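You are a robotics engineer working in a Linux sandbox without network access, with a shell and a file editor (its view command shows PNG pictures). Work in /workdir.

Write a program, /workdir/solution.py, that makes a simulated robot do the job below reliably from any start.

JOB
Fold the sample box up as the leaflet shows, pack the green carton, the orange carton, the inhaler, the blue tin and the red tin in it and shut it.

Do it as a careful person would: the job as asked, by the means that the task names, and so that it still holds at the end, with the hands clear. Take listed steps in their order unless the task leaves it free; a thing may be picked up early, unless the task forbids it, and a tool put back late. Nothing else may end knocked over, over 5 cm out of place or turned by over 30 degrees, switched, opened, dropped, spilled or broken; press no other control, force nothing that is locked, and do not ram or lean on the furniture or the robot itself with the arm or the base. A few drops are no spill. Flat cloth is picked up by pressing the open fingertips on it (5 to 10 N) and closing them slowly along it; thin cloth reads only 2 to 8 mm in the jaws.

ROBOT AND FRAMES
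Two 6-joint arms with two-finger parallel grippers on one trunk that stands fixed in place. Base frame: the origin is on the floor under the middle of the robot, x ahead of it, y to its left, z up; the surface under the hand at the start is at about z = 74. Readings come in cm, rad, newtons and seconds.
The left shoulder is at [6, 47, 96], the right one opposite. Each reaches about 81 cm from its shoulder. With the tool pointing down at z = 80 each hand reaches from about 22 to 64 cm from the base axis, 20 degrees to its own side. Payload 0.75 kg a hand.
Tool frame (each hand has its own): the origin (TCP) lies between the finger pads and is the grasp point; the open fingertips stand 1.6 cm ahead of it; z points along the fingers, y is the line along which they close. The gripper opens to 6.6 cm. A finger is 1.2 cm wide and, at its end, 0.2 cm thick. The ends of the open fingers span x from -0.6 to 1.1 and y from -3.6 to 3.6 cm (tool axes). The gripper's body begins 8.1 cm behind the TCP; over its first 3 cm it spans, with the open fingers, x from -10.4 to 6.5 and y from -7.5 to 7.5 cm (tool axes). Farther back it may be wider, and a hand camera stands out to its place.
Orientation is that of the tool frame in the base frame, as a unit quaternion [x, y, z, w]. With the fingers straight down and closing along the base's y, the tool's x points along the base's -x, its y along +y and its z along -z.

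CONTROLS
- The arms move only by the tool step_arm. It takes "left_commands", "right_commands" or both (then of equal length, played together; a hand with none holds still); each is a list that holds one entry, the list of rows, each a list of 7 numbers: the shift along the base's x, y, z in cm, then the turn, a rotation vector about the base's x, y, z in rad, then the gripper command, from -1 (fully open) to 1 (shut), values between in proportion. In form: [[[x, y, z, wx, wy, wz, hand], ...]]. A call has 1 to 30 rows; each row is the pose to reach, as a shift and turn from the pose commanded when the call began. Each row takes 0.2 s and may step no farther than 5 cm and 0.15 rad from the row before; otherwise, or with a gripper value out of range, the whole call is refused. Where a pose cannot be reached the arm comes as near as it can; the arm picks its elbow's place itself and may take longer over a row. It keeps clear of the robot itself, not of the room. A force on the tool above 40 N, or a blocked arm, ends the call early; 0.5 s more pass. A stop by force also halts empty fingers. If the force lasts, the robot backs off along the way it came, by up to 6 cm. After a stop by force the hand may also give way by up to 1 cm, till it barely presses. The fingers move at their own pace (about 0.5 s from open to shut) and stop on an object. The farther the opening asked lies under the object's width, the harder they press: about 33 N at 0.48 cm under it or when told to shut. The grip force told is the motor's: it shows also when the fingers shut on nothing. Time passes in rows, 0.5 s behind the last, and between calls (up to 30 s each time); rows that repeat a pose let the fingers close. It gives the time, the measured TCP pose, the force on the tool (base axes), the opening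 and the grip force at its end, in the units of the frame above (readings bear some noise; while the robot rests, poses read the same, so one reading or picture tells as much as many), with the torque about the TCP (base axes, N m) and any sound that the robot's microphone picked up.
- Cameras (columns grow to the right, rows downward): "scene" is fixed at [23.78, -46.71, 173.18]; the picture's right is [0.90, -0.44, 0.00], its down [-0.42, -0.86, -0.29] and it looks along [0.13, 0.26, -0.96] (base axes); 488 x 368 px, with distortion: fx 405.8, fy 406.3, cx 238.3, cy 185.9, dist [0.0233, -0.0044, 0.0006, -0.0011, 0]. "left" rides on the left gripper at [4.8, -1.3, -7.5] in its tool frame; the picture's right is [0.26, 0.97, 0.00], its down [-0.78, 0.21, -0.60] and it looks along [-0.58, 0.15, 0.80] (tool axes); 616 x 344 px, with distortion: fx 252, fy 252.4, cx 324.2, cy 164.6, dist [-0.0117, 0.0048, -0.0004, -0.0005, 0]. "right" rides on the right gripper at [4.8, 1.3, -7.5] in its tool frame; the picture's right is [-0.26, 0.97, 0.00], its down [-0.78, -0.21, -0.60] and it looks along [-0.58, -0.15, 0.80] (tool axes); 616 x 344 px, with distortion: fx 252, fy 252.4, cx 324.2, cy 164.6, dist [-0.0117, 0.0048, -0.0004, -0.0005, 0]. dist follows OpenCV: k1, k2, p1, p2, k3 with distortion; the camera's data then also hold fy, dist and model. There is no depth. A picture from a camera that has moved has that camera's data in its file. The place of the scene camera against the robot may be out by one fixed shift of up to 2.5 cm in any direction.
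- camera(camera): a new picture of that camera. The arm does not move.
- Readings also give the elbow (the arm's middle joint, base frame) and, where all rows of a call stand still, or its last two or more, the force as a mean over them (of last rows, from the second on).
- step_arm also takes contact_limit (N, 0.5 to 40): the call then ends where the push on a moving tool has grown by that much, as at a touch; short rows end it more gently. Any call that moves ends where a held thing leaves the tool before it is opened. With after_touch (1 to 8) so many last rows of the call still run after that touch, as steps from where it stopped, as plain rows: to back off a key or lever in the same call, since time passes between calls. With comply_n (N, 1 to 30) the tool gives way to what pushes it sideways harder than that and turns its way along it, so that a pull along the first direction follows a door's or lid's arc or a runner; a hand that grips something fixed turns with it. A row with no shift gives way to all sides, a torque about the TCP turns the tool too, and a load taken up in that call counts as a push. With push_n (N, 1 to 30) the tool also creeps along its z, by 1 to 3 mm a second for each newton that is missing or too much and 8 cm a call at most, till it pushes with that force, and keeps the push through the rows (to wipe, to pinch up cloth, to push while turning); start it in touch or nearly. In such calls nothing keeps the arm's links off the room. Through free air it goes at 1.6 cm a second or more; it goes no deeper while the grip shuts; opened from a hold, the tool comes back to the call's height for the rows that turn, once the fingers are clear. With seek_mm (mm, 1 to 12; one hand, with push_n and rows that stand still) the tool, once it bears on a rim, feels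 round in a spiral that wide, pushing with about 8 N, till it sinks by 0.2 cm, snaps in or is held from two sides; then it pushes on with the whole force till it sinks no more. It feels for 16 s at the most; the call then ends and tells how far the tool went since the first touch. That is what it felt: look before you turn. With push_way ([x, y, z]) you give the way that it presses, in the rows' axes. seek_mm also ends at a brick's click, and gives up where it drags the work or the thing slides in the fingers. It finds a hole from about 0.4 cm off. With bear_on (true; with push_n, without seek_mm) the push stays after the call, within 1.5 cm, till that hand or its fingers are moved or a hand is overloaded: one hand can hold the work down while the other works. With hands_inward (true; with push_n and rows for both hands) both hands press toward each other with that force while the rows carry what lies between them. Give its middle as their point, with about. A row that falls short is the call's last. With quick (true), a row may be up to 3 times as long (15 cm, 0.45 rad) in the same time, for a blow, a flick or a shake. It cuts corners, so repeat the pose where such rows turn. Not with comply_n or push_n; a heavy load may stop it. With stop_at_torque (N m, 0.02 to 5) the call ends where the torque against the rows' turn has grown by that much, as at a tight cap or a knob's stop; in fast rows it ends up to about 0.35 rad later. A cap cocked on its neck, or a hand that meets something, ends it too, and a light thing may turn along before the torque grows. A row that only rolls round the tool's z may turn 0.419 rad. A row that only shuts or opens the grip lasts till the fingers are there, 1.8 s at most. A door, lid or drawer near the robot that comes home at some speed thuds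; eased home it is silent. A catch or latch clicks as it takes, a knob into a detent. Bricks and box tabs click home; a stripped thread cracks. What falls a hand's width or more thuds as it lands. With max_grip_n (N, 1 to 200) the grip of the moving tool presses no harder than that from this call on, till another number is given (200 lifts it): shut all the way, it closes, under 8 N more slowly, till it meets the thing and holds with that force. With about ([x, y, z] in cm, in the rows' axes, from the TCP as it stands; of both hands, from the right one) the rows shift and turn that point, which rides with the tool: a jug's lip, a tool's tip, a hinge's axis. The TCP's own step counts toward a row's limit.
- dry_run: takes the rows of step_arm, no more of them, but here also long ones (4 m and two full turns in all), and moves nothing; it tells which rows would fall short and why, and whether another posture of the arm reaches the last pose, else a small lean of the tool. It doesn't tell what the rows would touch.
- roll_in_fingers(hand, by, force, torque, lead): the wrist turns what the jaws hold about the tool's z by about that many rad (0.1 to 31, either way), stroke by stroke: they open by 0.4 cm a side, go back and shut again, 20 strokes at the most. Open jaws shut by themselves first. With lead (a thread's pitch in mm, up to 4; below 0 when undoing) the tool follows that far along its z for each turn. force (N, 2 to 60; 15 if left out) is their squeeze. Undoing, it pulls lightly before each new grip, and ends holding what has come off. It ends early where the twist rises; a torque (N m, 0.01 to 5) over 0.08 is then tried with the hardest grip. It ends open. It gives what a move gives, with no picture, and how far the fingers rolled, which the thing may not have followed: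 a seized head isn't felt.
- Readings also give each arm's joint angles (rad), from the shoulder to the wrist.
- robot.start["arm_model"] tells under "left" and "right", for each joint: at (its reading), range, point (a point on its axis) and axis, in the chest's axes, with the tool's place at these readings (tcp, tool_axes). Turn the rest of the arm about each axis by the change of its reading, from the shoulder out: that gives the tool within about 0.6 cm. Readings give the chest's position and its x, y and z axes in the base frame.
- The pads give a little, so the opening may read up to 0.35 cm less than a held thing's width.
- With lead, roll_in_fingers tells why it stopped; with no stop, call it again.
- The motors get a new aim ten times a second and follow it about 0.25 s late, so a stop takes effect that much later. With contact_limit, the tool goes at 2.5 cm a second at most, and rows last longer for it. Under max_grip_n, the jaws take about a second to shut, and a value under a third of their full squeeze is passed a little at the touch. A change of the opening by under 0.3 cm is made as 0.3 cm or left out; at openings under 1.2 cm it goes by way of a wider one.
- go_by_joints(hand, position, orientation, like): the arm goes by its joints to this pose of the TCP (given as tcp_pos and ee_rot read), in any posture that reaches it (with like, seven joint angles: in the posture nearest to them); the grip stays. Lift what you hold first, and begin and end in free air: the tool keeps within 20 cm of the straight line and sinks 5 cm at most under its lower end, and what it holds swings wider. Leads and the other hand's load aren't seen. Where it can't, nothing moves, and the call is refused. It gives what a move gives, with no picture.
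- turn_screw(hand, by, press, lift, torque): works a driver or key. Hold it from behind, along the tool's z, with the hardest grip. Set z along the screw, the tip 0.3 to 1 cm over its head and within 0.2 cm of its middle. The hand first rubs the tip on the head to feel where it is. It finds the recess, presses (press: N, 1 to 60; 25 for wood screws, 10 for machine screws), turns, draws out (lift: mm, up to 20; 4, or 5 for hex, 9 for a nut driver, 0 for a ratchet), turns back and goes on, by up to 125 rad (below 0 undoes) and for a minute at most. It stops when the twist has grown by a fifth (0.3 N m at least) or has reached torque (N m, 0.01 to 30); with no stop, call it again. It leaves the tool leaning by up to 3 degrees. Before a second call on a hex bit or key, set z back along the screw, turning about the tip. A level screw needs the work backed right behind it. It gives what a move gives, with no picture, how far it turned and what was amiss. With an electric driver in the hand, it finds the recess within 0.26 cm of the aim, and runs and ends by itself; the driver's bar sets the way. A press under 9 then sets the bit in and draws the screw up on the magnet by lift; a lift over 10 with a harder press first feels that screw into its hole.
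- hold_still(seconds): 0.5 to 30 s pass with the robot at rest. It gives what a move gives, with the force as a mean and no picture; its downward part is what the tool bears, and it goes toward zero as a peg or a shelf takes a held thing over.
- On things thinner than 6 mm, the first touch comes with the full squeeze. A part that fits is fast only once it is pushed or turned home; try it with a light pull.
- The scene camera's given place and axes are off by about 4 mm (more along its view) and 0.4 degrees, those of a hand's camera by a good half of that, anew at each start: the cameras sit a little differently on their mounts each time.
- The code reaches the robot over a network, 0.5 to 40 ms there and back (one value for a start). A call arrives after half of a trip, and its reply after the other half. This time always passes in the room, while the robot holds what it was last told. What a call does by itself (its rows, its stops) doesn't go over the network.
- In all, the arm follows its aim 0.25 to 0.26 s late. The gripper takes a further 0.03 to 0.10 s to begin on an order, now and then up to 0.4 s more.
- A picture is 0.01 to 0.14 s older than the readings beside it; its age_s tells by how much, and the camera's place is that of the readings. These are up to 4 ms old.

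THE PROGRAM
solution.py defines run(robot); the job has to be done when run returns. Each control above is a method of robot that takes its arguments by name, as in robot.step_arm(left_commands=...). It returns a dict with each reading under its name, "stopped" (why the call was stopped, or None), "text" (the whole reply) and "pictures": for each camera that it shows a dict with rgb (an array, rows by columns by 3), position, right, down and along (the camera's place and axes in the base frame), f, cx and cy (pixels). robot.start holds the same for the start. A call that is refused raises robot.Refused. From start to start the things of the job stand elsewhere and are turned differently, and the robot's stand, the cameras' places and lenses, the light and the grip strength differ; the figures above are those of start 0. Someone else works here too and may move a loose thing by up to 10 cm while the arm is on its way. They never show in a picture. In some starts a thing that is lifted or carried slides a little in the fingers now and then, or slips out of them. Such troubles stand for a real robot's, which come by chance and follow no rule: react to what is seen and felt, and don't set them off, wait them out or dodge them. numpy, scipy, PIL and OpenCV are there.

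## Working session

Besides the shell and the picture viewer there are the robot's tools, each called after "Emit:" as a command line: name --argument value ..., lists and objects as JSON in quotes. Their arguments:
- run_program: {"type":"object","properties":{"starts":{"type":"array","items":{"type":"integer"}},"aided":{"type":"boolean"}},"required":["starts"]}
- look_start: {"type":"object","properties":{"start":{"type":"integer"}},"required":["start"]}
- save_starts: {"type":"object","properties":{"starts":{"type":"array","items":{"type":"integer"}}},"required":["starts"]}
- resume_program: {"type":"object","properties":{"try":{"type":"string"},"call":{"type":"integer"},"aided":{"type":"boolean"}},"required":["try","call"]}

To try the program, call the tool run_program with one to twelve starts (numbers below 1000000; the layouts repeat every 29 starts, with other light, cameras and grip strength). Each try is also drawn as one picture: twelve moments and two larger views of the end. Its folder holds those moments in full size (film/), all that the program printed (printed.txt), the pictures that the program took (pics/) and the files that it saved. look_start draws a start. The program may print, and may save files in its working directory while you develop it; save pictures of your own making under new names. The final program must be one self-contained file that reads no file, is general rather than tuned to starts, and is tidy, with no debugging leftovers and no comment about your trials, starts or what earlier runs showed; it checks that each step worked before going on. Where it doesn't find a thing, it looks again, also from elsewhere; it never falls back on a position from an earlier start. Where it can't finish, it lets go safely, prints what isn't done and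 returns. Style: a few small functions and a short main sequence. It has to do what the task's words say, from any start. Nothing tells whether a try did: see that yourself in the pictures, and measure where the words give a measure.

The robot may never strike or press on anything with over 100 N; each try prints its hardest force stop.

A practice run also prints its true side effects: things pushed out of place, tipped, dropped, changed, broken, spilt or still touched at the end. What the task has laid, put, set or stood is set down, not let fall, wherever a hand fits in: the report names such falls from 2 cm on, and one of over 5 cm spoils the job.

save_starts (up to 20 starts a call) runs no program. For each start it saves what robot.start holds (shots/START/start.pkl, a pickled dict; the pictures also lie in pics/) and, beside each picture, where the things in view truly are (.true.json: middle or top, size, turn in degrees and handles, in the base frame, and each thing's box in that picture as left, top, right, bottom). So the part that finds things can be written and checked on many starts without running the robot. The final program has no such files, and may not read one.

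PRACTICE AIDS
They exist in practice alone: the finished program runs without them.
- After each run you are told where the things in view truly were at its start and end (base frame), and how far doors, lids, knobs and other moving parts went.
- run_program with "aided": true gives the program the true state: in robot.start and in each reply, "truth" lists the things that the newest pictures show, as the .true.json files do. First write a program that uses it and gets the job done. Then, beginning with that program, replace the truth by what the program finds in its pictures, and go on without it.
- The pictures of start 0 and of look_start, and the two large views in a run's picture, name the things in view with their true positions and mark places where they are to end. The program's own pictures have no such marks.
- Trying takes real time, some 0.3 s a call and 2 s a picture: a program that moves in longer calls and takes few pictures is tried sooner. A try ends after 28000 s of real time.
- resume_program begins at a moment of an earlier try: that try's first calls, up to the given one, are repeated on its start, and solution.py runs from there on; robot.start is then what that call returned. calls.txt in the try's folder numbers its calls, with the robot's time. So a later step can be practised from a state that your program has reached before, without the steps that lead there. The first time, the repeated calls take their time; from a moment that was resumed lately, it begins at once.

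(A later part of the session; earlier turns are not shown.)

```bash
cd /workdir; cat dev/core.py
```

```text
import re

import cv2
import numpy as np
from numpy.linalg import inv, norm
from scipy.spatial.transform import Rotation

X, Y, Z = np.eye(3)
DEG = np.pi / 180
TABLE = 74.0


# ---------------------------------------------------------------- geometry

def rot(v):
    return cv2.Rodrigues(np.asarray(v, float))[0]


def rotvec(R):
    return Rotation.from_matrix(R).as_rotvec()


def pose(R=np.eye(3), p=(0, 0, 0)):
    T = np.eye(4)
    T[:3, :3], T[:3, 3] = R, p
    return T


def twist(d):
    return pose(rot(d[:3]), d[3:])


def at(T, p):
    return np.asarray(p, float) @ T[:3, :3].T + T[:3, 3]


def turn(axis, angle, point):
    """The motion that turns about a line."""
    R, point = rot(np.asarray(axis) * angle), np.asarray(point, float)
    return pose(R, point - R @ point)


def shift(*p):
    return pose(p=p)


def unit(v):
    return np.asarray(v, float) / norm(v)


def between(A, B, f):
    return pose(rot(rotvec(B[:3, :3] @ A[:3, :3].T) * f) @ A[:3, :3], A[:3, 3] + (B[:3, 3] - A[:3, 3]) * f)


def fractions(count):
    count = max(1, int(np.ceil(count)))
    return np.arange(1, count + 1) / count


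# ---------------------------------------------------------------- arm kinematics (sign: right 1, left -1)

LIMITS = np.array([[-3.05, 3.05], [-1.81, 1.22], [0.035, 3.1], [-3.05, 3.05], [-1.83, 2.19], [-3.05, 3.05]])
LINKS = ((0, 0, 0), (6, 0, 30), (0, 0, 30), (0, 0, 0), (0, 0, 0), (0, 0, 19.97))
MOUNT = {'right': twist([-0.448, -0.582, 1.759, 4.8, 1.3, -7.5]), 'left': twist([-0.544, -0.418, 1.264, 4.8, -1.3, -7.5])}
SIGN = {'right': 1, 'left': -1}


def chain(sign, q):
    """The frames behind each joint; the last is the tool's."""
    T, frames = shift(6, -47 * sign, 96), []
    for axis, angle, link in zip((Z * sign, Y, Y, Z * sign, Y, Z * sign), q, LINKS):
        R = rot(axis * angle)
        T = T @ pose(R, R @ link)
        frames.append(T)
    return frames


def fk(sign, q):
    return chain(sign, q)[-1]


def ik(sign, T):
    """Joint angles, elbow up. Beyond its reach the arm is taken as stretched."""
    w = T[:3, 3] - LINKS[5][2] * T[:3, 2] - (6, -47 * sign, 96)
    upper, bend = np.hypot(6, 30), np.arctan2(6, 30)
    elbow = np.arccos(np.clip((w @ w - upper ** 2 - 900) / (60 * upper), -1, 1))
    lift = np.arctan2(np.hypot(w[0], w[1]), w[2]) - np.arctan2(30 * np.sin(elbow), upper + 30 * np.cos(elbow))
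    waist = np.arctan2(w[1], w[0])
    M = (rot(Z * waist) @ rot(Y * (lift + elbow))).T @ T[:3, :3]
    roll, pitch, spin = np.arctan2(M[1, 2], M[0, 2]), np.arccos(np.clip(M[2, 2], -1, 1)), np.arctan2(M[2, 1], -M[2, 0])
    return np.array([waist * sign, lift - bend, elbow + bend, roll * sign, pitch, spin * sign])


# ---------------------------------------------------------------- the box: u across, v toward the front wall, z up

CARD = 0.3


def _panels():
    """name: (parent, point on the crease, crease axis, outline of the flat blank)"""
    def both(*pts):
        return list(pts) + [(-u, v) for u, v in pts[::-1]]
    P = {'base': (None, (0, 0), X, both((9.15, -7.16), (9.15, 7.16))),
         'front': ('base', (0, 7.16), X, both((9.3, 7.16), (9.3, 12.06))),
         'top': ('front', (0, 12.06), X, both((8.86, 12.06), (8.86, 12.74))),
         'inner': ('top', (0, 12.74), X, both((8.86, 12.74), (8.57, 17.43))),
         'back': ('base', (0, -7.16), -X, both((9.15, -12.04), (9.15, -7.16))),
         'lid': ('back', (0, -12.04), -X, both((8.68, -25.36), (8.68, -12.04))),
         'flap': ('lid', (0, -25.36), -X, both((7.0, -29.35), (8.17, -25.36)))}
    for s, n in ((1, 'far '), (-1, 'near ')):
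        def one(*pts):
            return [(s * u, v) for u, v in pts][::s]
        P[n + 'side'] = ('base', (s * 9.15, 0), -s * Y, one((9.15, -6.83), (14.02, -6.83), (14.02, 6.83), (9.15, 6.83)))
        P[n + 'front ear'] = (n + 'side', (0, 6.83), X,
                              one((9.45, 6.83), (13.83, 6.83), (13.83, 10.8), (12.83, 12.79), (9.45, 12.79)))
        P[n + 'back ear'] = (n + 'side', (0, -6.83), -X,
                             one((9.45, -12.49), (12.83, -12.49), (13.83, -10.5), (13.83, -6.83), (9.45, -6.83)))
        P[n + 'wing'] = ('lid', (s * 8.68, 0), -s * Y, one((8.68, -24.65), (12.74, -23.07), (12.74, -17.2), (11.69, -15.15),
                                                          (10.42, -13.51), (9.6, -13.0), (8.68, -12.75)))
        P[n + 'tab'] = ('inner', (0, 17.43), X, one((3.35, 17.41), (6.75, 17.41), (6.65, 17.73), (3.45, 17.73)))
    return P


PANELS = _panels()
NAMES = list(PANELS)
OUTLINE, STEP, LINE = range(3)


def panel_frames(angles):
    """For each panel, the motion from the flat blank (its mid-plane at z = 0) into the box frame."""
    F = []
    for (parent, point, axis, _), angle in zip(PANELS.values(), angles):
        F.append(F[NAMES.index(parent)] @ turn(axis, angle, (*point, 0)) if parent else shift(0, 0, CARD / 2))
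    return np.array(F)


class Edges:
    """Points along the card's edges, creases and slots, and the faces that hide them."""

    def __init__(self):
        self.faces, rows = [], []
        self.moved_by = np.zeros((len(NAMES), len(NAMES)))
        for k, (name, (parent, point, axis, outline)) in enumerate(PANELS.items()):
            if parent:
                self.moved_by[k] = self.moved_by[NAMES.index(parent)]
                self.moved_by[k, k] = 1
            A = np.c_[np.array(outline), np.zeros(len(outline))]
            D = np.roll(A, -1, 0) - A
            N = np.cross(D / norm(D, axis=1)[:, None], Z)
            self.faces.append((np.r_[N, [Z, -Z]], np.r_[(N * A).sum(1), CARD / 2, CARD / 2]))
            for a, d, n in zip(A, D, N):
                crease = parent not in (None, 'front', 'top', 'inner') and abs(n @ axis) + abs((a - (*point, 0)) @ n) < 0.01
                count = max(1, int(norm(d) / 0.6))
                rows += [[k, *(a + d * (i + 0.5) / count + Z * up * CARD / 2), *unit(d), *n, up, crease and up > 0]
                         for i in range(count) for up in (1, -1)]
        rows += [[0, s * u, 6.45, 0.05, *X, *Y, 1, 2] for s in (1, -1) for u in np.linspace(3.8, 6.3, 5)]
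        rows = np.array(rows)
        self.panel, self.point, self.along, self.out = rows[:, 0].astype(int), rows[:, 1:4], rows[:, 4:7], rows[:, 7:10]
        self.up, self.crease, self.slot = rows[:, 10], rows[:, 11] == 1, rows[:, 11] == 2

    def cast(self, F, eye, rays):
        depth = np.full(len(rays), np.inf)
        for T, (N, offset) in zip(F, self.faces):
            N = N @ T[:3, :3].T
            slope = rays @ N.T + 1e-12
            t = (offset - N @ (eye - T[:3, 3])) / slope
            enter, leave = np.where(slope < 0, t, 0).max(1), np.where(slope > 0, t, np.inf).min(1)
            depth = np.where(enter < leave, np.minimum(depth, enter), depth)
        return depth

    def visible(self, pic, C, angles):
        """The edges that a camera at C (box frame) sees: pixels, normals, kinds, widths and Jacobians."""
        F = panel_frames(angles)
        R = F[self.panel, :3, :3]
        P, along, out = (np.einsum('nij,nj->ni', R, v) for v in (self.point, self.along, self.out))
        P += F[self.panel, :3, 3]
        eye, face = C[:3, 3], R[:, :, 2] * self.up[:, None]
        view = P - eye
        a, b, dist = (face * view).sum(1), (out * view).sum(1), norm(view, axis=1)
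        line = (self.crease & (np.abs(angles[self.panel]) < 0.15) | self.slot) & (a < 0)
        q = view @ C[:3, :3]
        px = pixels(pic, q)
        i = np.flatnonzero((line | (a * b < 0) & ~self.slot) & (q[:, 2] > 2) & inside(pic, px, 4))
        i = i[self.cast(F, eye, view[i] / dist[i, None]) > dist[i] - np.where(self.slot[i], 0.35, 0.05)]
        side = np.cross(along[i], view[i])
        slant = norm(side, axis=1)
        side *= (np.sign(((out + face)[i] * side).sum(1)) / slant)[:, None]
        tangent, across, outward = (pixels(pic, q[i] + 0.05 * v @ C[:3, :3]) - px[i] for v in (along[i], out[i], side))
        n = tangent[:, ::-1] * (-1, 1)
        n *= (np.sign((n * outward).sum(1)) / norm(n, axis=1))[:, None]
        behind = np.array([self.cast(F, eye, view[i] / dist[i, None] + side * off)
                           for off in (1 / pic['f'], 3 / pic['f'] + 0.4 / dist[i, None])])
        step = (behind > dist[i] + 0.8).all(0) & np.isfinite(behind[0])
        kind = np.select([line[i], np.isinf(behind).all(0), step], [LINE, OUTLINE, STEP], -1)
        width = np.where(kind == LINE, np.maximum(1, np.abs((across * n).sum(1)) * 2.9), 1)
        keep = (kind >= 0) & (slant > 0.25 * dist[i])
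        i, n = i[keep], n[keep]
        g = pic['f'] / q[i, 2:] * np.c_[n, -(n * q[i, :2]).sum(1) / q[i, 2]]
        axes = np.array([T[:3, :3] @ p[2] for T, p in zip(F, PANELS.values())])
        points = np.array([at(T, (*p[1], 0)) for T, p in zip(F, PANELS.values())])
        by_angle = np.einsum('nkj,nj->nk', np.cross(axes, P[i, None] - points), g @ C[:3, :3].T) * self.moved_by[self.panel[i]]
        return px[i], n, kind[keep], width[keep], np.c_[np.cross(g, q[i]), -g], by_angle, self.panel[i]


EDGES = Edges()


# ---------------------------------------------------------------- pictures

def pixels(pic, q):
    x, y = q[..., 0] / q[..., 2], q[..., 1] / q[..., 2]
    k1, k2, p1, p2 = pic.get('dist', np.zeros(4))[:4]
    r = np.minimum(x * x + y * y, 4)
    d = 1 + k1 * r + k2 * r * r
    return np.stack([pic['f'] * (x * d + 2 * p1 * x * y + p2 * (r + 2 * x * x)) + pic['cx'],
                     pic.get('fy', pic['f']) * (y * d + p1 * (r + 2 * y * y) + 2 * p2 * x * y) + pic['cy']], -1)


def inside(pic, px, margin):
    return ((px > margin) & (px < np.array(pic['rgb'].shape[1::-1]) - 1 - margin)).all(-1)


def given_pose(pic):
    u, _, v = np.linalg.svd(np.array([pic['right'], pic['down'], pic['along']]).T)
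    return pose(u @ v, pic['position'])


def channels(pic):
    """Brownness, brightness and a mask of the robot's dark parts."""
    im = cv2.GaussianBlur(pic['rgb'].astype(np.float32), (0, 0), 0.8) + 6
    brown, top = np.log(im[..., 0] / im[..., 2]), im.max(2)
    dark = ((top < 85) & (brown < 0.3) | (top < 40)).astype(np.uint8)
    dark = cv2.dilate(cv2.morphologyEx(dark, cv2.MORPH_OPEN, np.ones((5, 5))), np.ones((7, 7)))
    return np.dstack([brown, np.log(im.mean(2)), dark]).astype(np.float32)


def match(img, px, n, kind, width, reach):
    """Search along each normal. Gives the offset, whether an edge was found, and whether the place is in view."""
    s = np.arange(-reach - 4, reach + 4.01, 0.5)
    profile = 0
    for o in (-1.5, 0, 1.5):
        m = (px[:, None] + (n[:, None] * s[:, None] + n[:, None, ::-1] * (-o, o)) * width[:, None, None]).astype(np.float32)
        profile = profile + cv2.remap(img, m[..., 0], m[..., 1], cv2.INTER_LINEAR, borderValue=(0, 0, 9)) / 3

    def tap(channel, *offsets):
        return np.array([profile[:, 8 + k:len(s) - 8 + k, channel] for k in offsets])
    flanks = tap(1, -7, 7)
    e = np.choose(kind[:, None], [(tap(0, -3, -2) - tap(0, 2, 3)).mean(0) / 0.1, np.abs(tap(1, -2) - tap(1, 2))[0] / 0.06,
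                                  ((flanks.min(0) + flanks.mean(0)) / 2 - tap(1, 0)[0]) / 0.035])
    hidden, s = tap(2, -3, 0, 3).sum(0) > 0.01, s[8:-8]
    peak = (e >= np.roll(e, 1, 1)) & (e > np.roll(e, -1, 1)) & (e > 1) & ~hidden
    score = peak * np.minimum(e, 3) * np.exp(-0.85 * (s / reach) ** 2)
    j, r = score[:, 1:-1].argmax(1) + 1, np.arange(len(px))
    a, b, c = e[r, j - 1], e[r, j], e[r, j + 1]
    seen = ~hidden[:, len(s) // 2]
    return (s[j] + 0.25 * np.clip((a - c) / np.minimum(a - 2 * b + c, -1e-6), -1, 1)) * width, (score[r, j] > 0) & seen, seen


# ---------------------------------------------------------------- what is known: calibration, box pose, crease angles

class Belief:
    """A Kalman filter over joint offsets, camera mounts, the box's pose and its crease angles."""
    JOINTS = {'right': slice(0, 6), 'left': slice(12, 18)}
    CAMERA = {'right': slice(6, 12), 'left': slice(18, 24), 'scene': slice(24, 30)}
    BOX, ANGLES = slice(30, 36), slice(36, 36 + len(NAMES))

    def __init__(self):
        arm = np.r_[np.array([1, 0.6, 0.6, 2, 1.5, 2.5]) * DEG, [0.3 * DEG] * 3, [0.3] * 3]
        sd = np.r_[arm, arm, [0.5 * DEG] * 3, [1.5] * 3, np.full(6 + len(NAMES), 1e-4)]
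        self.x, self.P = np.zeros(len(sd)), np.diag(sd ** 2)

    def reset(self, index, value, sd):
        self.P[index, :] = self.P[:, index] = 0
        self.x[index], self.P[index, index] = value, sd ** 2

    def place(self, x, y, yaw, sd, sd_yaw):
        for k, (value, s) in enumerate(((0, 1e-4), (0, 1e-4), (yaw, sd_yaw), (x, sd), (y, sd), (TABLE, 1e-3))):
            self.reset(self.BOX.start + k, value, s)

    def nudged(self, sd, sd_yaw):
        """The box may have slid on the table."""
        k = self.BOX.start + np.arange(2, 5)
        self.P[k, k] += np.array([sd_yaw * DEG, sd, sd]) ** 2

    def expect(self, name, degrees, sd):
        self.reset(self.ANGLES.start + NAMES.index(name), degrees * DEG, sd * DEG)

    def angle(self, name):
        return self.x[self.ANGLES][NAMES.index(name)] / DEG

    def doubt(self, name):
        return np.sqrt(np.diag(self.P)[self.ANGLES][NAMES.index(name)]) / DEG

    def box(self, x=None):
        b = (self.x if x is None else x)[self.BOX]
        return pose(rot(Z * b[2]) @ rot((b[0], b[1], 0)), b[3:])

    def panel(self, name):
        return panel_frames(self.x[self.ANGLES])[NAMES.index(name)]

    def camera(self, name, pic, x=None):
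        """Where the camera that took this picture truly was."""
        x = self.x if x is None else x
        C = given_pose(pic)
        if name in SIGN:
            read = C @ inv(MOUNT[name])
            q = ik(SIGN[name], read)
            C = fk(SIGN[name], q + x[self.JOINTS[name]]) @ inv(fk(SIGN[name], q)) @ C
        return C @ twist(x[self.CAMERA[name]])

    def fit(self, name, pic, reaches):
        """Fit the box to a picture. Gives the new state, its covariance, and how well the edges were met."""
        img, size = channels(pic), len(self.x)
        play = np.repeat([0.08 * DEG, 0.04] if name in SIGN else [0.01 * DEG, 0.01], 3)
        W = np.diag(np.r_[np.zeros(size), play ** -2.])
        W[:size, :size] = inv(self.P)
        x0 = np.r_[self.x, np.zeros(6)]

        def view(x):
            return inv(self.box(x)) @ self.camera(name, pic, x) @ twist(x[size:])
        x, back = x0.copy(), inv(view(x0))
        A = np.zeros((6, len(x)))
        for k in np.r_[self.JOINTS.get(name, []), self.CAMERA[name], self.BOX, size:size + 6].astype(int):
            D = back @ view(x0 + 1e-5 * (np.arange(len(x)) == k))
            A[:, k] = np.array([D[2, 1], D[0, 2], D[1, 0], *D[:3, 3]]) / 1e-5
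        for reach in reaches:
            px, n, kind, width, by_camera, by_angle, panel = EDGES.visible(pic, view(x), x[self.ANGLES])
            if len(px) < 5:
                return None
            offset, found, seen = match(img, px, n, kind, width, reach)
            J = by_camera @ A
            J[:, self.ANGLES] = by_angle
            dx = np.zeros(len(x))
            for k in range(5):
                sd = max(0.7, reach / (2 + k)) * np.sqrt(width)
                w = (found & ((kind == OUTLINE) | (reach <= 10))) / (1 + ((offset - J @ dx) / sd) ** 2) ** 2 / (4 * sd ** 2)
                H = J.T @ (J * w[:, None]) + W
                dx = np.linalg.solve(H, J.T @ (w * offset) - W @ (x - x0))
            x += dx
        met = found & (np.abs(offset - J @ dx) < 1.5 * np.sqrt(width))
        return dict(x=x[:size], P=inv(H)[:size, :size], px=px, kind=kind, met=met, seen=seen, panel=panel)

    def update(self, name, pic, reaches=(14, 10, 7, 4, 3, 3)):
        f = self.fit(name, pic, reaches)
        if f:
            self.x, self.P = f['x'], (f['P'] + f['P'].T) / 2
        return f


# ---------------------------------------------------------------- moving

OPEN, TIP = 6.6, np.array([0.2, 0, 1.6])
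SAG = np.array([0.145, 0.145, 0.145, 0.6, 0.45, 0.6]) * DEG     # a joint's give, for each N m of the arm's weight
SOFT = np.array([0.19, 0.19, 0.19, 0.6, 0.5, 0.6]) * DEG        # and for each N m of a push
STICK = np.array([0.13, 0.22, 0.25, 0.2, 0.24, 0.19]) * DEG     # what friction holds back without load
RUB = np.array([0.05, 0.09, 0.055, 0.1, 0.1, 0.1]) * DEG        # and for each N m


def loads(sign, q, push, finger):
    """The joints' torques from the arm's weight, and from a push of the fingertip that lies `finger` along y."""
    F = [shift(6, -47 * sign, 96)] + chain(sign, q)
    p = np.array([T[:3, 3] for T in F])
    axes = np.array([T[:3, :3] @ axis for T, axis in zip(F, (Z * sign, Y, Y, Z * sign, Y, Z * sign))])

    def torques(last, point, force):
        return (axes * np.cross(point - p[:6], force)).sum(1) * (np.arange(6) <= last) / 100
    weight = torques(1, p[1:3].mean(0), -7.8 * Z) + torques(2, p[2:4].mean(0), -7.8 * Z) + torques(5, at(F[6], -11 * Z), -8.3 * Z)
    return weight, torques(5, at(F[6], TIP + finger * Y), -push)


class Arm:
    """Moves the true tool along poses, leading each joint by what its give and its friction hold back."""

    def __init__(self, robot, belief, side):
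        self.robot, self.belief, self.side, self.sign = robot, belief, side, SIGN[side]
        self.reading, self.width = robot.start, robot.start[side + '_gripper_width']
        self.wanted, self.drag, self.push, self.crept = self.joints(), np.zeros(6), np.zeros(3), False
        self.aim = fk(self.sign, self.wanted - SAG * loads(self.sign, self.wanted, self.push, 0)[0])

    def joints(self):
        return np.delete(self.reading[self.side + '_joint angles'], 2)

    def offsets(self):
        return self.belief.x[Belief.JOINTS[self.side]]

    def pose(self):
        return fk(self.sign, self.joints() + self.offsets())

    @property
    def goal(self):
        return fk(self.sign, self.wanted + self.offsets())

    def opening(self):
        return self.reading[self.side + '_gripper_width']

    def move(self, *stops, speed=12, push=(0, 0, 0), finger=0, free=False, rest=0, holding=False, **options):
        """Go through the stops: poses, openings, or (pose, opening). Gives False if the robot stopped short."""
        rows, A, w0, drag, pushed, push = [], self.goal, self.width, self.drag, self.push, np.array(push, float)
        q0 = self.joints() if free else self.wanted
        for stop in stops:
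            B, w1 = stop if isinstance(stop, tuple) else (A, stop) if np.isscalar(stop) else (stop, w0)
            d, r = B[:3, 3] - A[:3, 3], rotvec(B[:3, :3] @ A[:3, :3].T)
            for f in fractions(max(norm(d) / (0.2 * speed), norm(r) / min(0.13, 0.02 * speed), norm(push - pushed) / 10,
                                   abs(w1 - w0) / (0.2 * speed))):
                q = ik(self.sign, between(A, B, f)) - self.offsets()
                weight, load = loads(self.sign, q, pushed + (push - pushed) * f, finger)
                lead = -SOFT * load if push.any() else q - q0
                drag, q0 = np.clip(drag + lead / (0.1 * DEG), -1, 1), q
                aim = fk(self.sign, q - SAG * weight - SOFT * load + drag * (STICK + RUB * np.abs(weight)))
                last = rows[-1][0] if rows else self.aim
                far = max(norm(aim[:3, 3] - last[:3, 3]) / 4.8, norm(rotvec(aim[:3, :3] @ last[:3, :3].T)) / 0.14)
                rows += [(between(last, aim, g), w0 + (w1 - w0) * f, q, drag) for g in fractions(far)]
            A, w0, pushed = B, w1, push
        rows += rows[-1:] * max(rest, int(rows[-1][1] != (rows[-2][1] if rows[1:] else self.width)))
        rows = [(T, w, q, drag) for (T, _, q, drag), w in zip(rows, [self.width] + [row[1] for row in rows])]
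        while rows:
            part, rows = rows[:30], rows[30:]
            commands = [[*(T[:3, 3] - self.aim[:3, 3]), *rotvec(T[:3, :3] @ self.aim[:3, :3].T),
                         float(np.clip(1 - 2 * w / OPEN, -1, 1))] for T, w, _, _ in part]
            self.reading = self.robot.step_arm(**{self.side + '_commands': [commands]}, **options)
            (self.aim, self.width, self.wanted, self.drag), self.push = part[-1], push
            if self.reading['stopped'] or 'out of reach' in self.reading['text']:
                self.wanted, self.push = self.joints(), np.zeros(3)
                sag = 0 if self.reading['stopped'] else SAG * loads(self.sign, self.wanted, self.push, 0)[0]
                self.aim = fk(self.sign, self.wanted - sag)
                let_go = re.search(r'row (\d+).*left the tool', self.reading['stopped'] or '')
                if holding or not let_go:
                    return False
                rows = part[max(0, min(int(let_go[1]), len(part)) - 2):] + rows
        self.crept |= 'push_n' in options
        if free:
            read, meant = fk(self.sign, self.joints()), fk(self.sign, self.wanted)
            miss = np.clip(read[:3, 3] - meant[:3, 3], -1.5, 1.5) * (0.35, 0.35, 0.9 if self.crept else 0.35)
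            self.aim = pose(self.aim[:3, :3] @ rot(0.35 * rotvec(meant[:3, :3].T @ read[:3, :3])), self.aim[:3, 3] + miss)
            self.crept = False
        return True

    def press(self, *stops, force=13, rub=0, **options):
        """Move while bearing down on the table; rub is the push that it takes to slide."""
        return self.move(*stops, push=rub - (force + 2) * Z, push_n=force, push_way=[0, 0, -1], **options)

    def land(self, T, force=4, finger=0):
        """Let the fingertips sink gently onto what lies under them at T."""
        if not (self.move(shift(0, 0, 0.7) @ T, free=True) and self.press(self.goal, force=force, finger=finger, rest=4)):
            return False
        self.aim, self.wanted = shift(0, 0, -0.7) @ self.aim, ik(self.sign, T) - self.offsets()
        return True

    def follow(self, *stops, tolerance=0.15, tries=3, **options):
        """Move against a load, leaning into it by as much as the tool trails."""
        for _ in range(tries):
            if not self.move(*stops, **options):
                return False
            miss, stops = fk(self.sign, self.joints())[:3, 3] - fk(self.sign, self.wanted)[:3, 3], (self.goal,)
            if norm(miss) < tolerance:
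                break
            self.aim = shift(*miss * min(0.7, 0.4 / norm(miss))) @ self.aim
        return True

    def settle(self, tolerance=0.12):
        """In free air: correct till the tool is where it is meant to be."""
        for _ in range(4):
            if norm(self.pose()[:3, 3] - self.goal[:3, 3]) < tolerance:
                break
            self.move(self.goal, free=True)
```

```bash
cd /workdir; cat dev/devkit.py
```

```text
import pickle, os, time
from core import *
np.set_printoptions(precision=2,suppress=True,linewidth=170)
TRUE={'front':'front wall','top':'wall top','inner':'inner wall','back':'back wall','lid':'lid','flap':'lid flap'}
for a,b in (('far','left'),('near','right')):
    TRUE.update({a+' side':b+' side',a+' front ear':b+' front ear',a+' back ear':b+' back ear',a+' wing':b+' lid wing'})
SHORT={n:''.join(w[0] for w in n.split()).upper() if ' ' in n else n for n in TRUE}
class Proxy:
    def __init__(s,robot,n=0): s._r=robot; s.n=n; s.start=robot.start; s.Refused=robot.Refused; s.last=robot.start; s.log=[]; s.pics=[]; s.before=lambda:None
    def __getattr__(s,name):
        f=getattr(s._r,name)
        def call(**kw):
            s.before(); r=f(**kw); s.n+=1; s.last=r
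            if name=='camera': s.pics.append((s.n,kw['camera'],r['pictures'][kw['camera']],r.get('truth')))
            else:
                s.log.append((s.n,name,kw,{k:v for k,v in r.items() if k!='pictures'}))
                ex=[l for l in r['text'].split('\n') if 'reach' in l or not l.startswith(('left','right','chest','t:','stop'))]
                if r.get('stopped') or ex: print('  !',s.n,(r.get('stopped') or '')[:80],ex)
            return r
        return call
def truth(robot):
    T={t['name'].replace('sample box ',''):t for t in robot.last.get('truth') or []}
    b=T.get('sample box'); s=''
    if b: s='box %s %s tilt %s | '%(b['centre'],round((b['yaw']+360)%360-180),b['tilt'])
    return s+' '.join('%s=%.1f'%(SHORT[n],T[m]['now']) for n,m in TRUE.items() if m in T and abs(T[m]['now'])>0.25)
def believed(b):
    x=b.x[b.BOX]
    return 'box [%.1f %.1f] %.1f | '%(x[3],x[4],x[2]/DEG)+' '.join('%s=%d~%d'%(SHORT[n],round(b.angle(n)),b.doubt(n)) for n in TRUE if abs(b.angle(n))>0.25)
def draw(pic,f,sc=1,label=''):
    im=cv2.resize(np.ascontiguousarray(pic['rgb'][:,:,::-1]),None,fx=sc,fy=sc,interpolation=cv2.INTER_CUBIC)
    if f:
        for p,t,ok,s in zip(f['px'],f['kind'],f['met'],f['seen']):
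            if s: cv2.circle(im,tuple(((p+0.5)*sc-0.5).round().astype(int)),1,((0,255,0),(255,255,0),(0,255,255))[t] if ok else (0,0,255),-1)
    cv2.putText(im,label,(4,16),0,0.55,(255,0,255),2)
    return im
def grid(ims,n):
    ims=list(ims); h=max(i.shape[0] for i in ims); w=max(i.shape[1] for i in ims)
    ims=[cv2.copyMakeBorder(i,0,h-i.shape[0],0,w-i.shape[1],0) for i in ims]
    while len(ims)%n: ims.append(ims[0]*0)
    return np.vstack([np.hstack(ims[i:i+n]) for i in range(0,len(ims),n)])
class Dev:
    def __init__(s,robot,ck=None):
        s.robot=Proxy(robot); s.b=Belief(); s.ims=[]
        s.R=Arm(s.robot,s.b,'right'); s.L=Arm(s.robot,s.b,'left')
        s.snaps={}; s.robot.before=s.snap; s.K=None
        if ck:
            d=pickle.load(open('/workdir/runs/'+(ck if ck.endswith('pkl') else ck+'/snaps.pkl'),'rb'))
            if 'n' not in d:
                s.snaps=d; d=min(d.values(),key=lambda v:abs(v['t']-robot.start['t'])); print('resumed at',d['n'])
                s.snaps={k:v for k,v in s.snaps.items() if k<=d['n']}
            s.robot.n=d['n']; s.b.x,s.b.P=d['x'].copy(),d['P'].copy(); s.K=d.get('K')
            s.R.__dict__.update(d['R']); s.L.__dict__.update(d['L'])
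    def snap(s):
        f=lambda a:{k:({q:w for q,w in v.items() if q not in('pictures','truth','text','arm_model')} if k=='reading' else v) for k,v in a.__dict__.items() if k not in('robot','belief')}
        s.snaps[s.robot.n]=dict(n=s.robot.n,t=s.robot.last.get('t',-99),x=s.b.x.copy(),P=s.b.P.astype(np.float64).copy(),R=f(s.R),L=f(s.L),K=s.K)
    def ck(s,name):
        f=lambda a:{k:v for k,v in a.__dict__.items() if k not in('robot','belief')}
        pickle.dump(dict(n=s.robot.n,x=s.b.x,P=s.b.P,R=f(s.R),L=f(s.L)),open(name+'.pkl','wb')); print('CK',name,s.robot.n)
    def look(s,name,label='',fit=True,**kw):
        pic=s.robot.camera(camera=name)['pictures'][name]
        f=s.b.update(name,pic,**kw) if fit else None
        s.ims.append(draw(pic,f,label='%d %s'%(s.robot.n,label)))
        if fit: print('look',s.robot.n,name,label,*(('met %d/%d'%(f['met'].sum(),f['seen'].sum()),believed(s.b)) if f else ()),'|| TRUE',truth(s.robot))
    def state(s,a,label=''):
        Bi=inv(s.b.box()); T=a.pose()
        print('  ',s.robot.n,label,a.side[0],'tip',at(Bi@T,(0,0,1.6)),'err',Bi[:3,:3]@(T[:3,3]-a.goal[:3,3]),'rot',Bi[:3,:3]@rotvec(T[:3,:3]@a.goal[:3,:3].T)/DEG,'w',a.opening(),'gf',a.reading[a.side+'_grip_force'],'F',Bi[:3,:3]@a.reading[a.side+'_wrist_force'],'|',truth(s.robot))
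    def end(s,n=3):
        if s.ims: cv2.imwrite('views.png',grid(s.ims,n))
        pickle.dump((s.robot.log,s.robot.pics),open('log.pkl','wb'))
        s.snap(); pickle.dump(s.snaps,open('snaps.pkl','wb'))
DOWN=np.diag([-1.,1,-1])
def reach_ok(a,T,m=0.08):
    q=ik(a.sign,T)
    return q[2]>0.45 and np.all(q>LIMITS[:,0]+m) and np.all(q<LIMITS[:,1]-m) and abs(q[3])<1.8 and q[4]>0.3
def calibrate(d,NR=8,NL=6):
    rng=np.random.default_rng(1); R,L=d.R,d.L
    box=[t for t in d.robot.start['truth'] if t['name']=='sample box'][0]; c=np.array(box['centre'])
    d.b.place(c[0],c[1],((box['yaw']+360)%360-180)*DEG,0.3,DEG)
    L.move(pose(DOWN,(32,32,105)),free=True)
    for a,N in ((R,NR),(L,NL)):
        n=0
        for it in range(20000):
            if n>=N: break
            tilt=rng.uniform(-0.6,0.6,2) if a is R else rng.uniform(-0.9,0.9,2)
            Rm=rot([*tilt,0])@rot(Z*rng.uniform(-1.7,1.7))@DOWN
            look=Rm@np.array([-0.42,-0.15*a.sign,0.9])
            if look[2]>-0.7: continue
            cam=c+[*rng.uniform(-6,6,2),0]+(Y*5 if a is L else 0)-look*rng.uniform(22,28)
            p=cam-Rm@np.array([4.8,1.3*a.sign,-7.5]); T=pose(Rm,p); wr=p-20*Rm[:,2]
            if p[2]<82 or p[0]<26 or p[0]>42 or wr[0]>45 or wr[0]<22 or not reach_ok(a,T): continue
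            w=rotvec(Rm@a.goal[:3,:3].T)
            if n and not 0.6<norm(w)<1.4: continue
            if not all(reach_ok(a,pose(rot(w*f)@a.goal[:3,:3],a.goal[:3,3]*(1-f)+p*f)) for f in (0.25,0.5,0.75)): continue
            a.move(T,free=True); err(d,a); d.look(a.side,reaches=(22,22,14,14,8,4,3,3)); n+=1
        a.move(pose(DOWN,(32,-35*a.sign,98)),free=True)
    d.look('scene',reaches=(16,12,8,4,3,3)); print(d.b.x[:30]); d.ims=[]
def tool(z,y,tip,offset=0):
    """The tool pose whose fingers point along z and close along y, with the point `offset` along y from the tips' middle at tip."""
    z=unit(z); y=unit(np.asarray(y,float)-z*(z@y)); R=np.array([np.cross(y,z),y,z]).T
    return pose(R,np.asarray(tip,float)-R@(TIP+Y*offset))
def tips(d,a):
    T=inv(d.b.box())@a.pose(); w=a.opening()/2
    return at(T,TIP-Y*w),at(T,TIP+Y*w)
def watch(d,a,eye,target):
    look=unit(np.array(target,float)-eye); right=unit(np.cross(look,Z)); C=pose(np.array([right,np.cross(look,right),look]).T,eye)
    best=None
    for spin in np.arange(0,360,10)*DEG:
        T=C@pose(rot(Z*spin))@inv(MOUNT[a.side])
        if reach_ok(a,T) and (best is None or T[2,2]<best[2,2]): best=T
    return best
def st(d,a,label=''):
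    Bi=inv(d.b.box()); T=a.pose()
    print(d.robot.n,label,a.side[0],'tips',*tips(d,a),'w',a.opening(),'gf',a.reading[a.side+'_grip_force'],'F',(Bi[:3,:3]@a.reading[a.side+'_wrist_force']).round(),'|',truth(d.robot))
def lean(a,p,deg):
    """Finger direction leaning from the arm's shoulder toward p."""
    h=unit(np.r_[np.asarray(p)[:2]-(6,-47*a.sign),0])
    return h*np.sin(deg*DEG)-Z*np.cos(deg*DEG), np.cross(Z,h)

def err(d,a,label=''):
    T=a.pose(); print(d.robot.n,label,a.side[0],'err',T[:3,3]-a.goal[:3,3],(rotvec(T[:3,:3]@a.goal[:3,:3].T)/DEG).round(1),'dq',(a.joints()-a.wanted)/DEG)
def tbox(robot):
    b=[t for t in robot.last['truth'] if t['name']=='sample box'][0]
    ax=[t for t in robot.last['truth'] if t['name'] in('sample box front wall','sample box back wall','sample box left side','sample box right side')]
    yaw=(b['yaw']-180)*DEG
    if ax:
        a=np.arctan2(ax[0]['axis'][1],ax[0]['axis'][0]); yaw+=(a-yaw+np.pi/4)%(np.pi/2)-np.pi/4
    return pose(rot(Z*yaw),(*b['centre'][:2],74))
def tang(robot,n):
    return [t['now'] for t in robot.last['truth'] if t['name']=='sample box '+TRUE[n]][0]
class Track:
    def __init__(s,d):
        if d.K is None: d.K=d.b.box()@inv(tbox(d.robot))
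        s.d=d; s.K=d.K
    def __call__(s):
        B=s.K@tbox(s.d.robot); s.d.b.x[32:35]=np.arctan2(B[1,0],B[0,0]),B[0,3],B[1,3]; return s.d.b.box()
```

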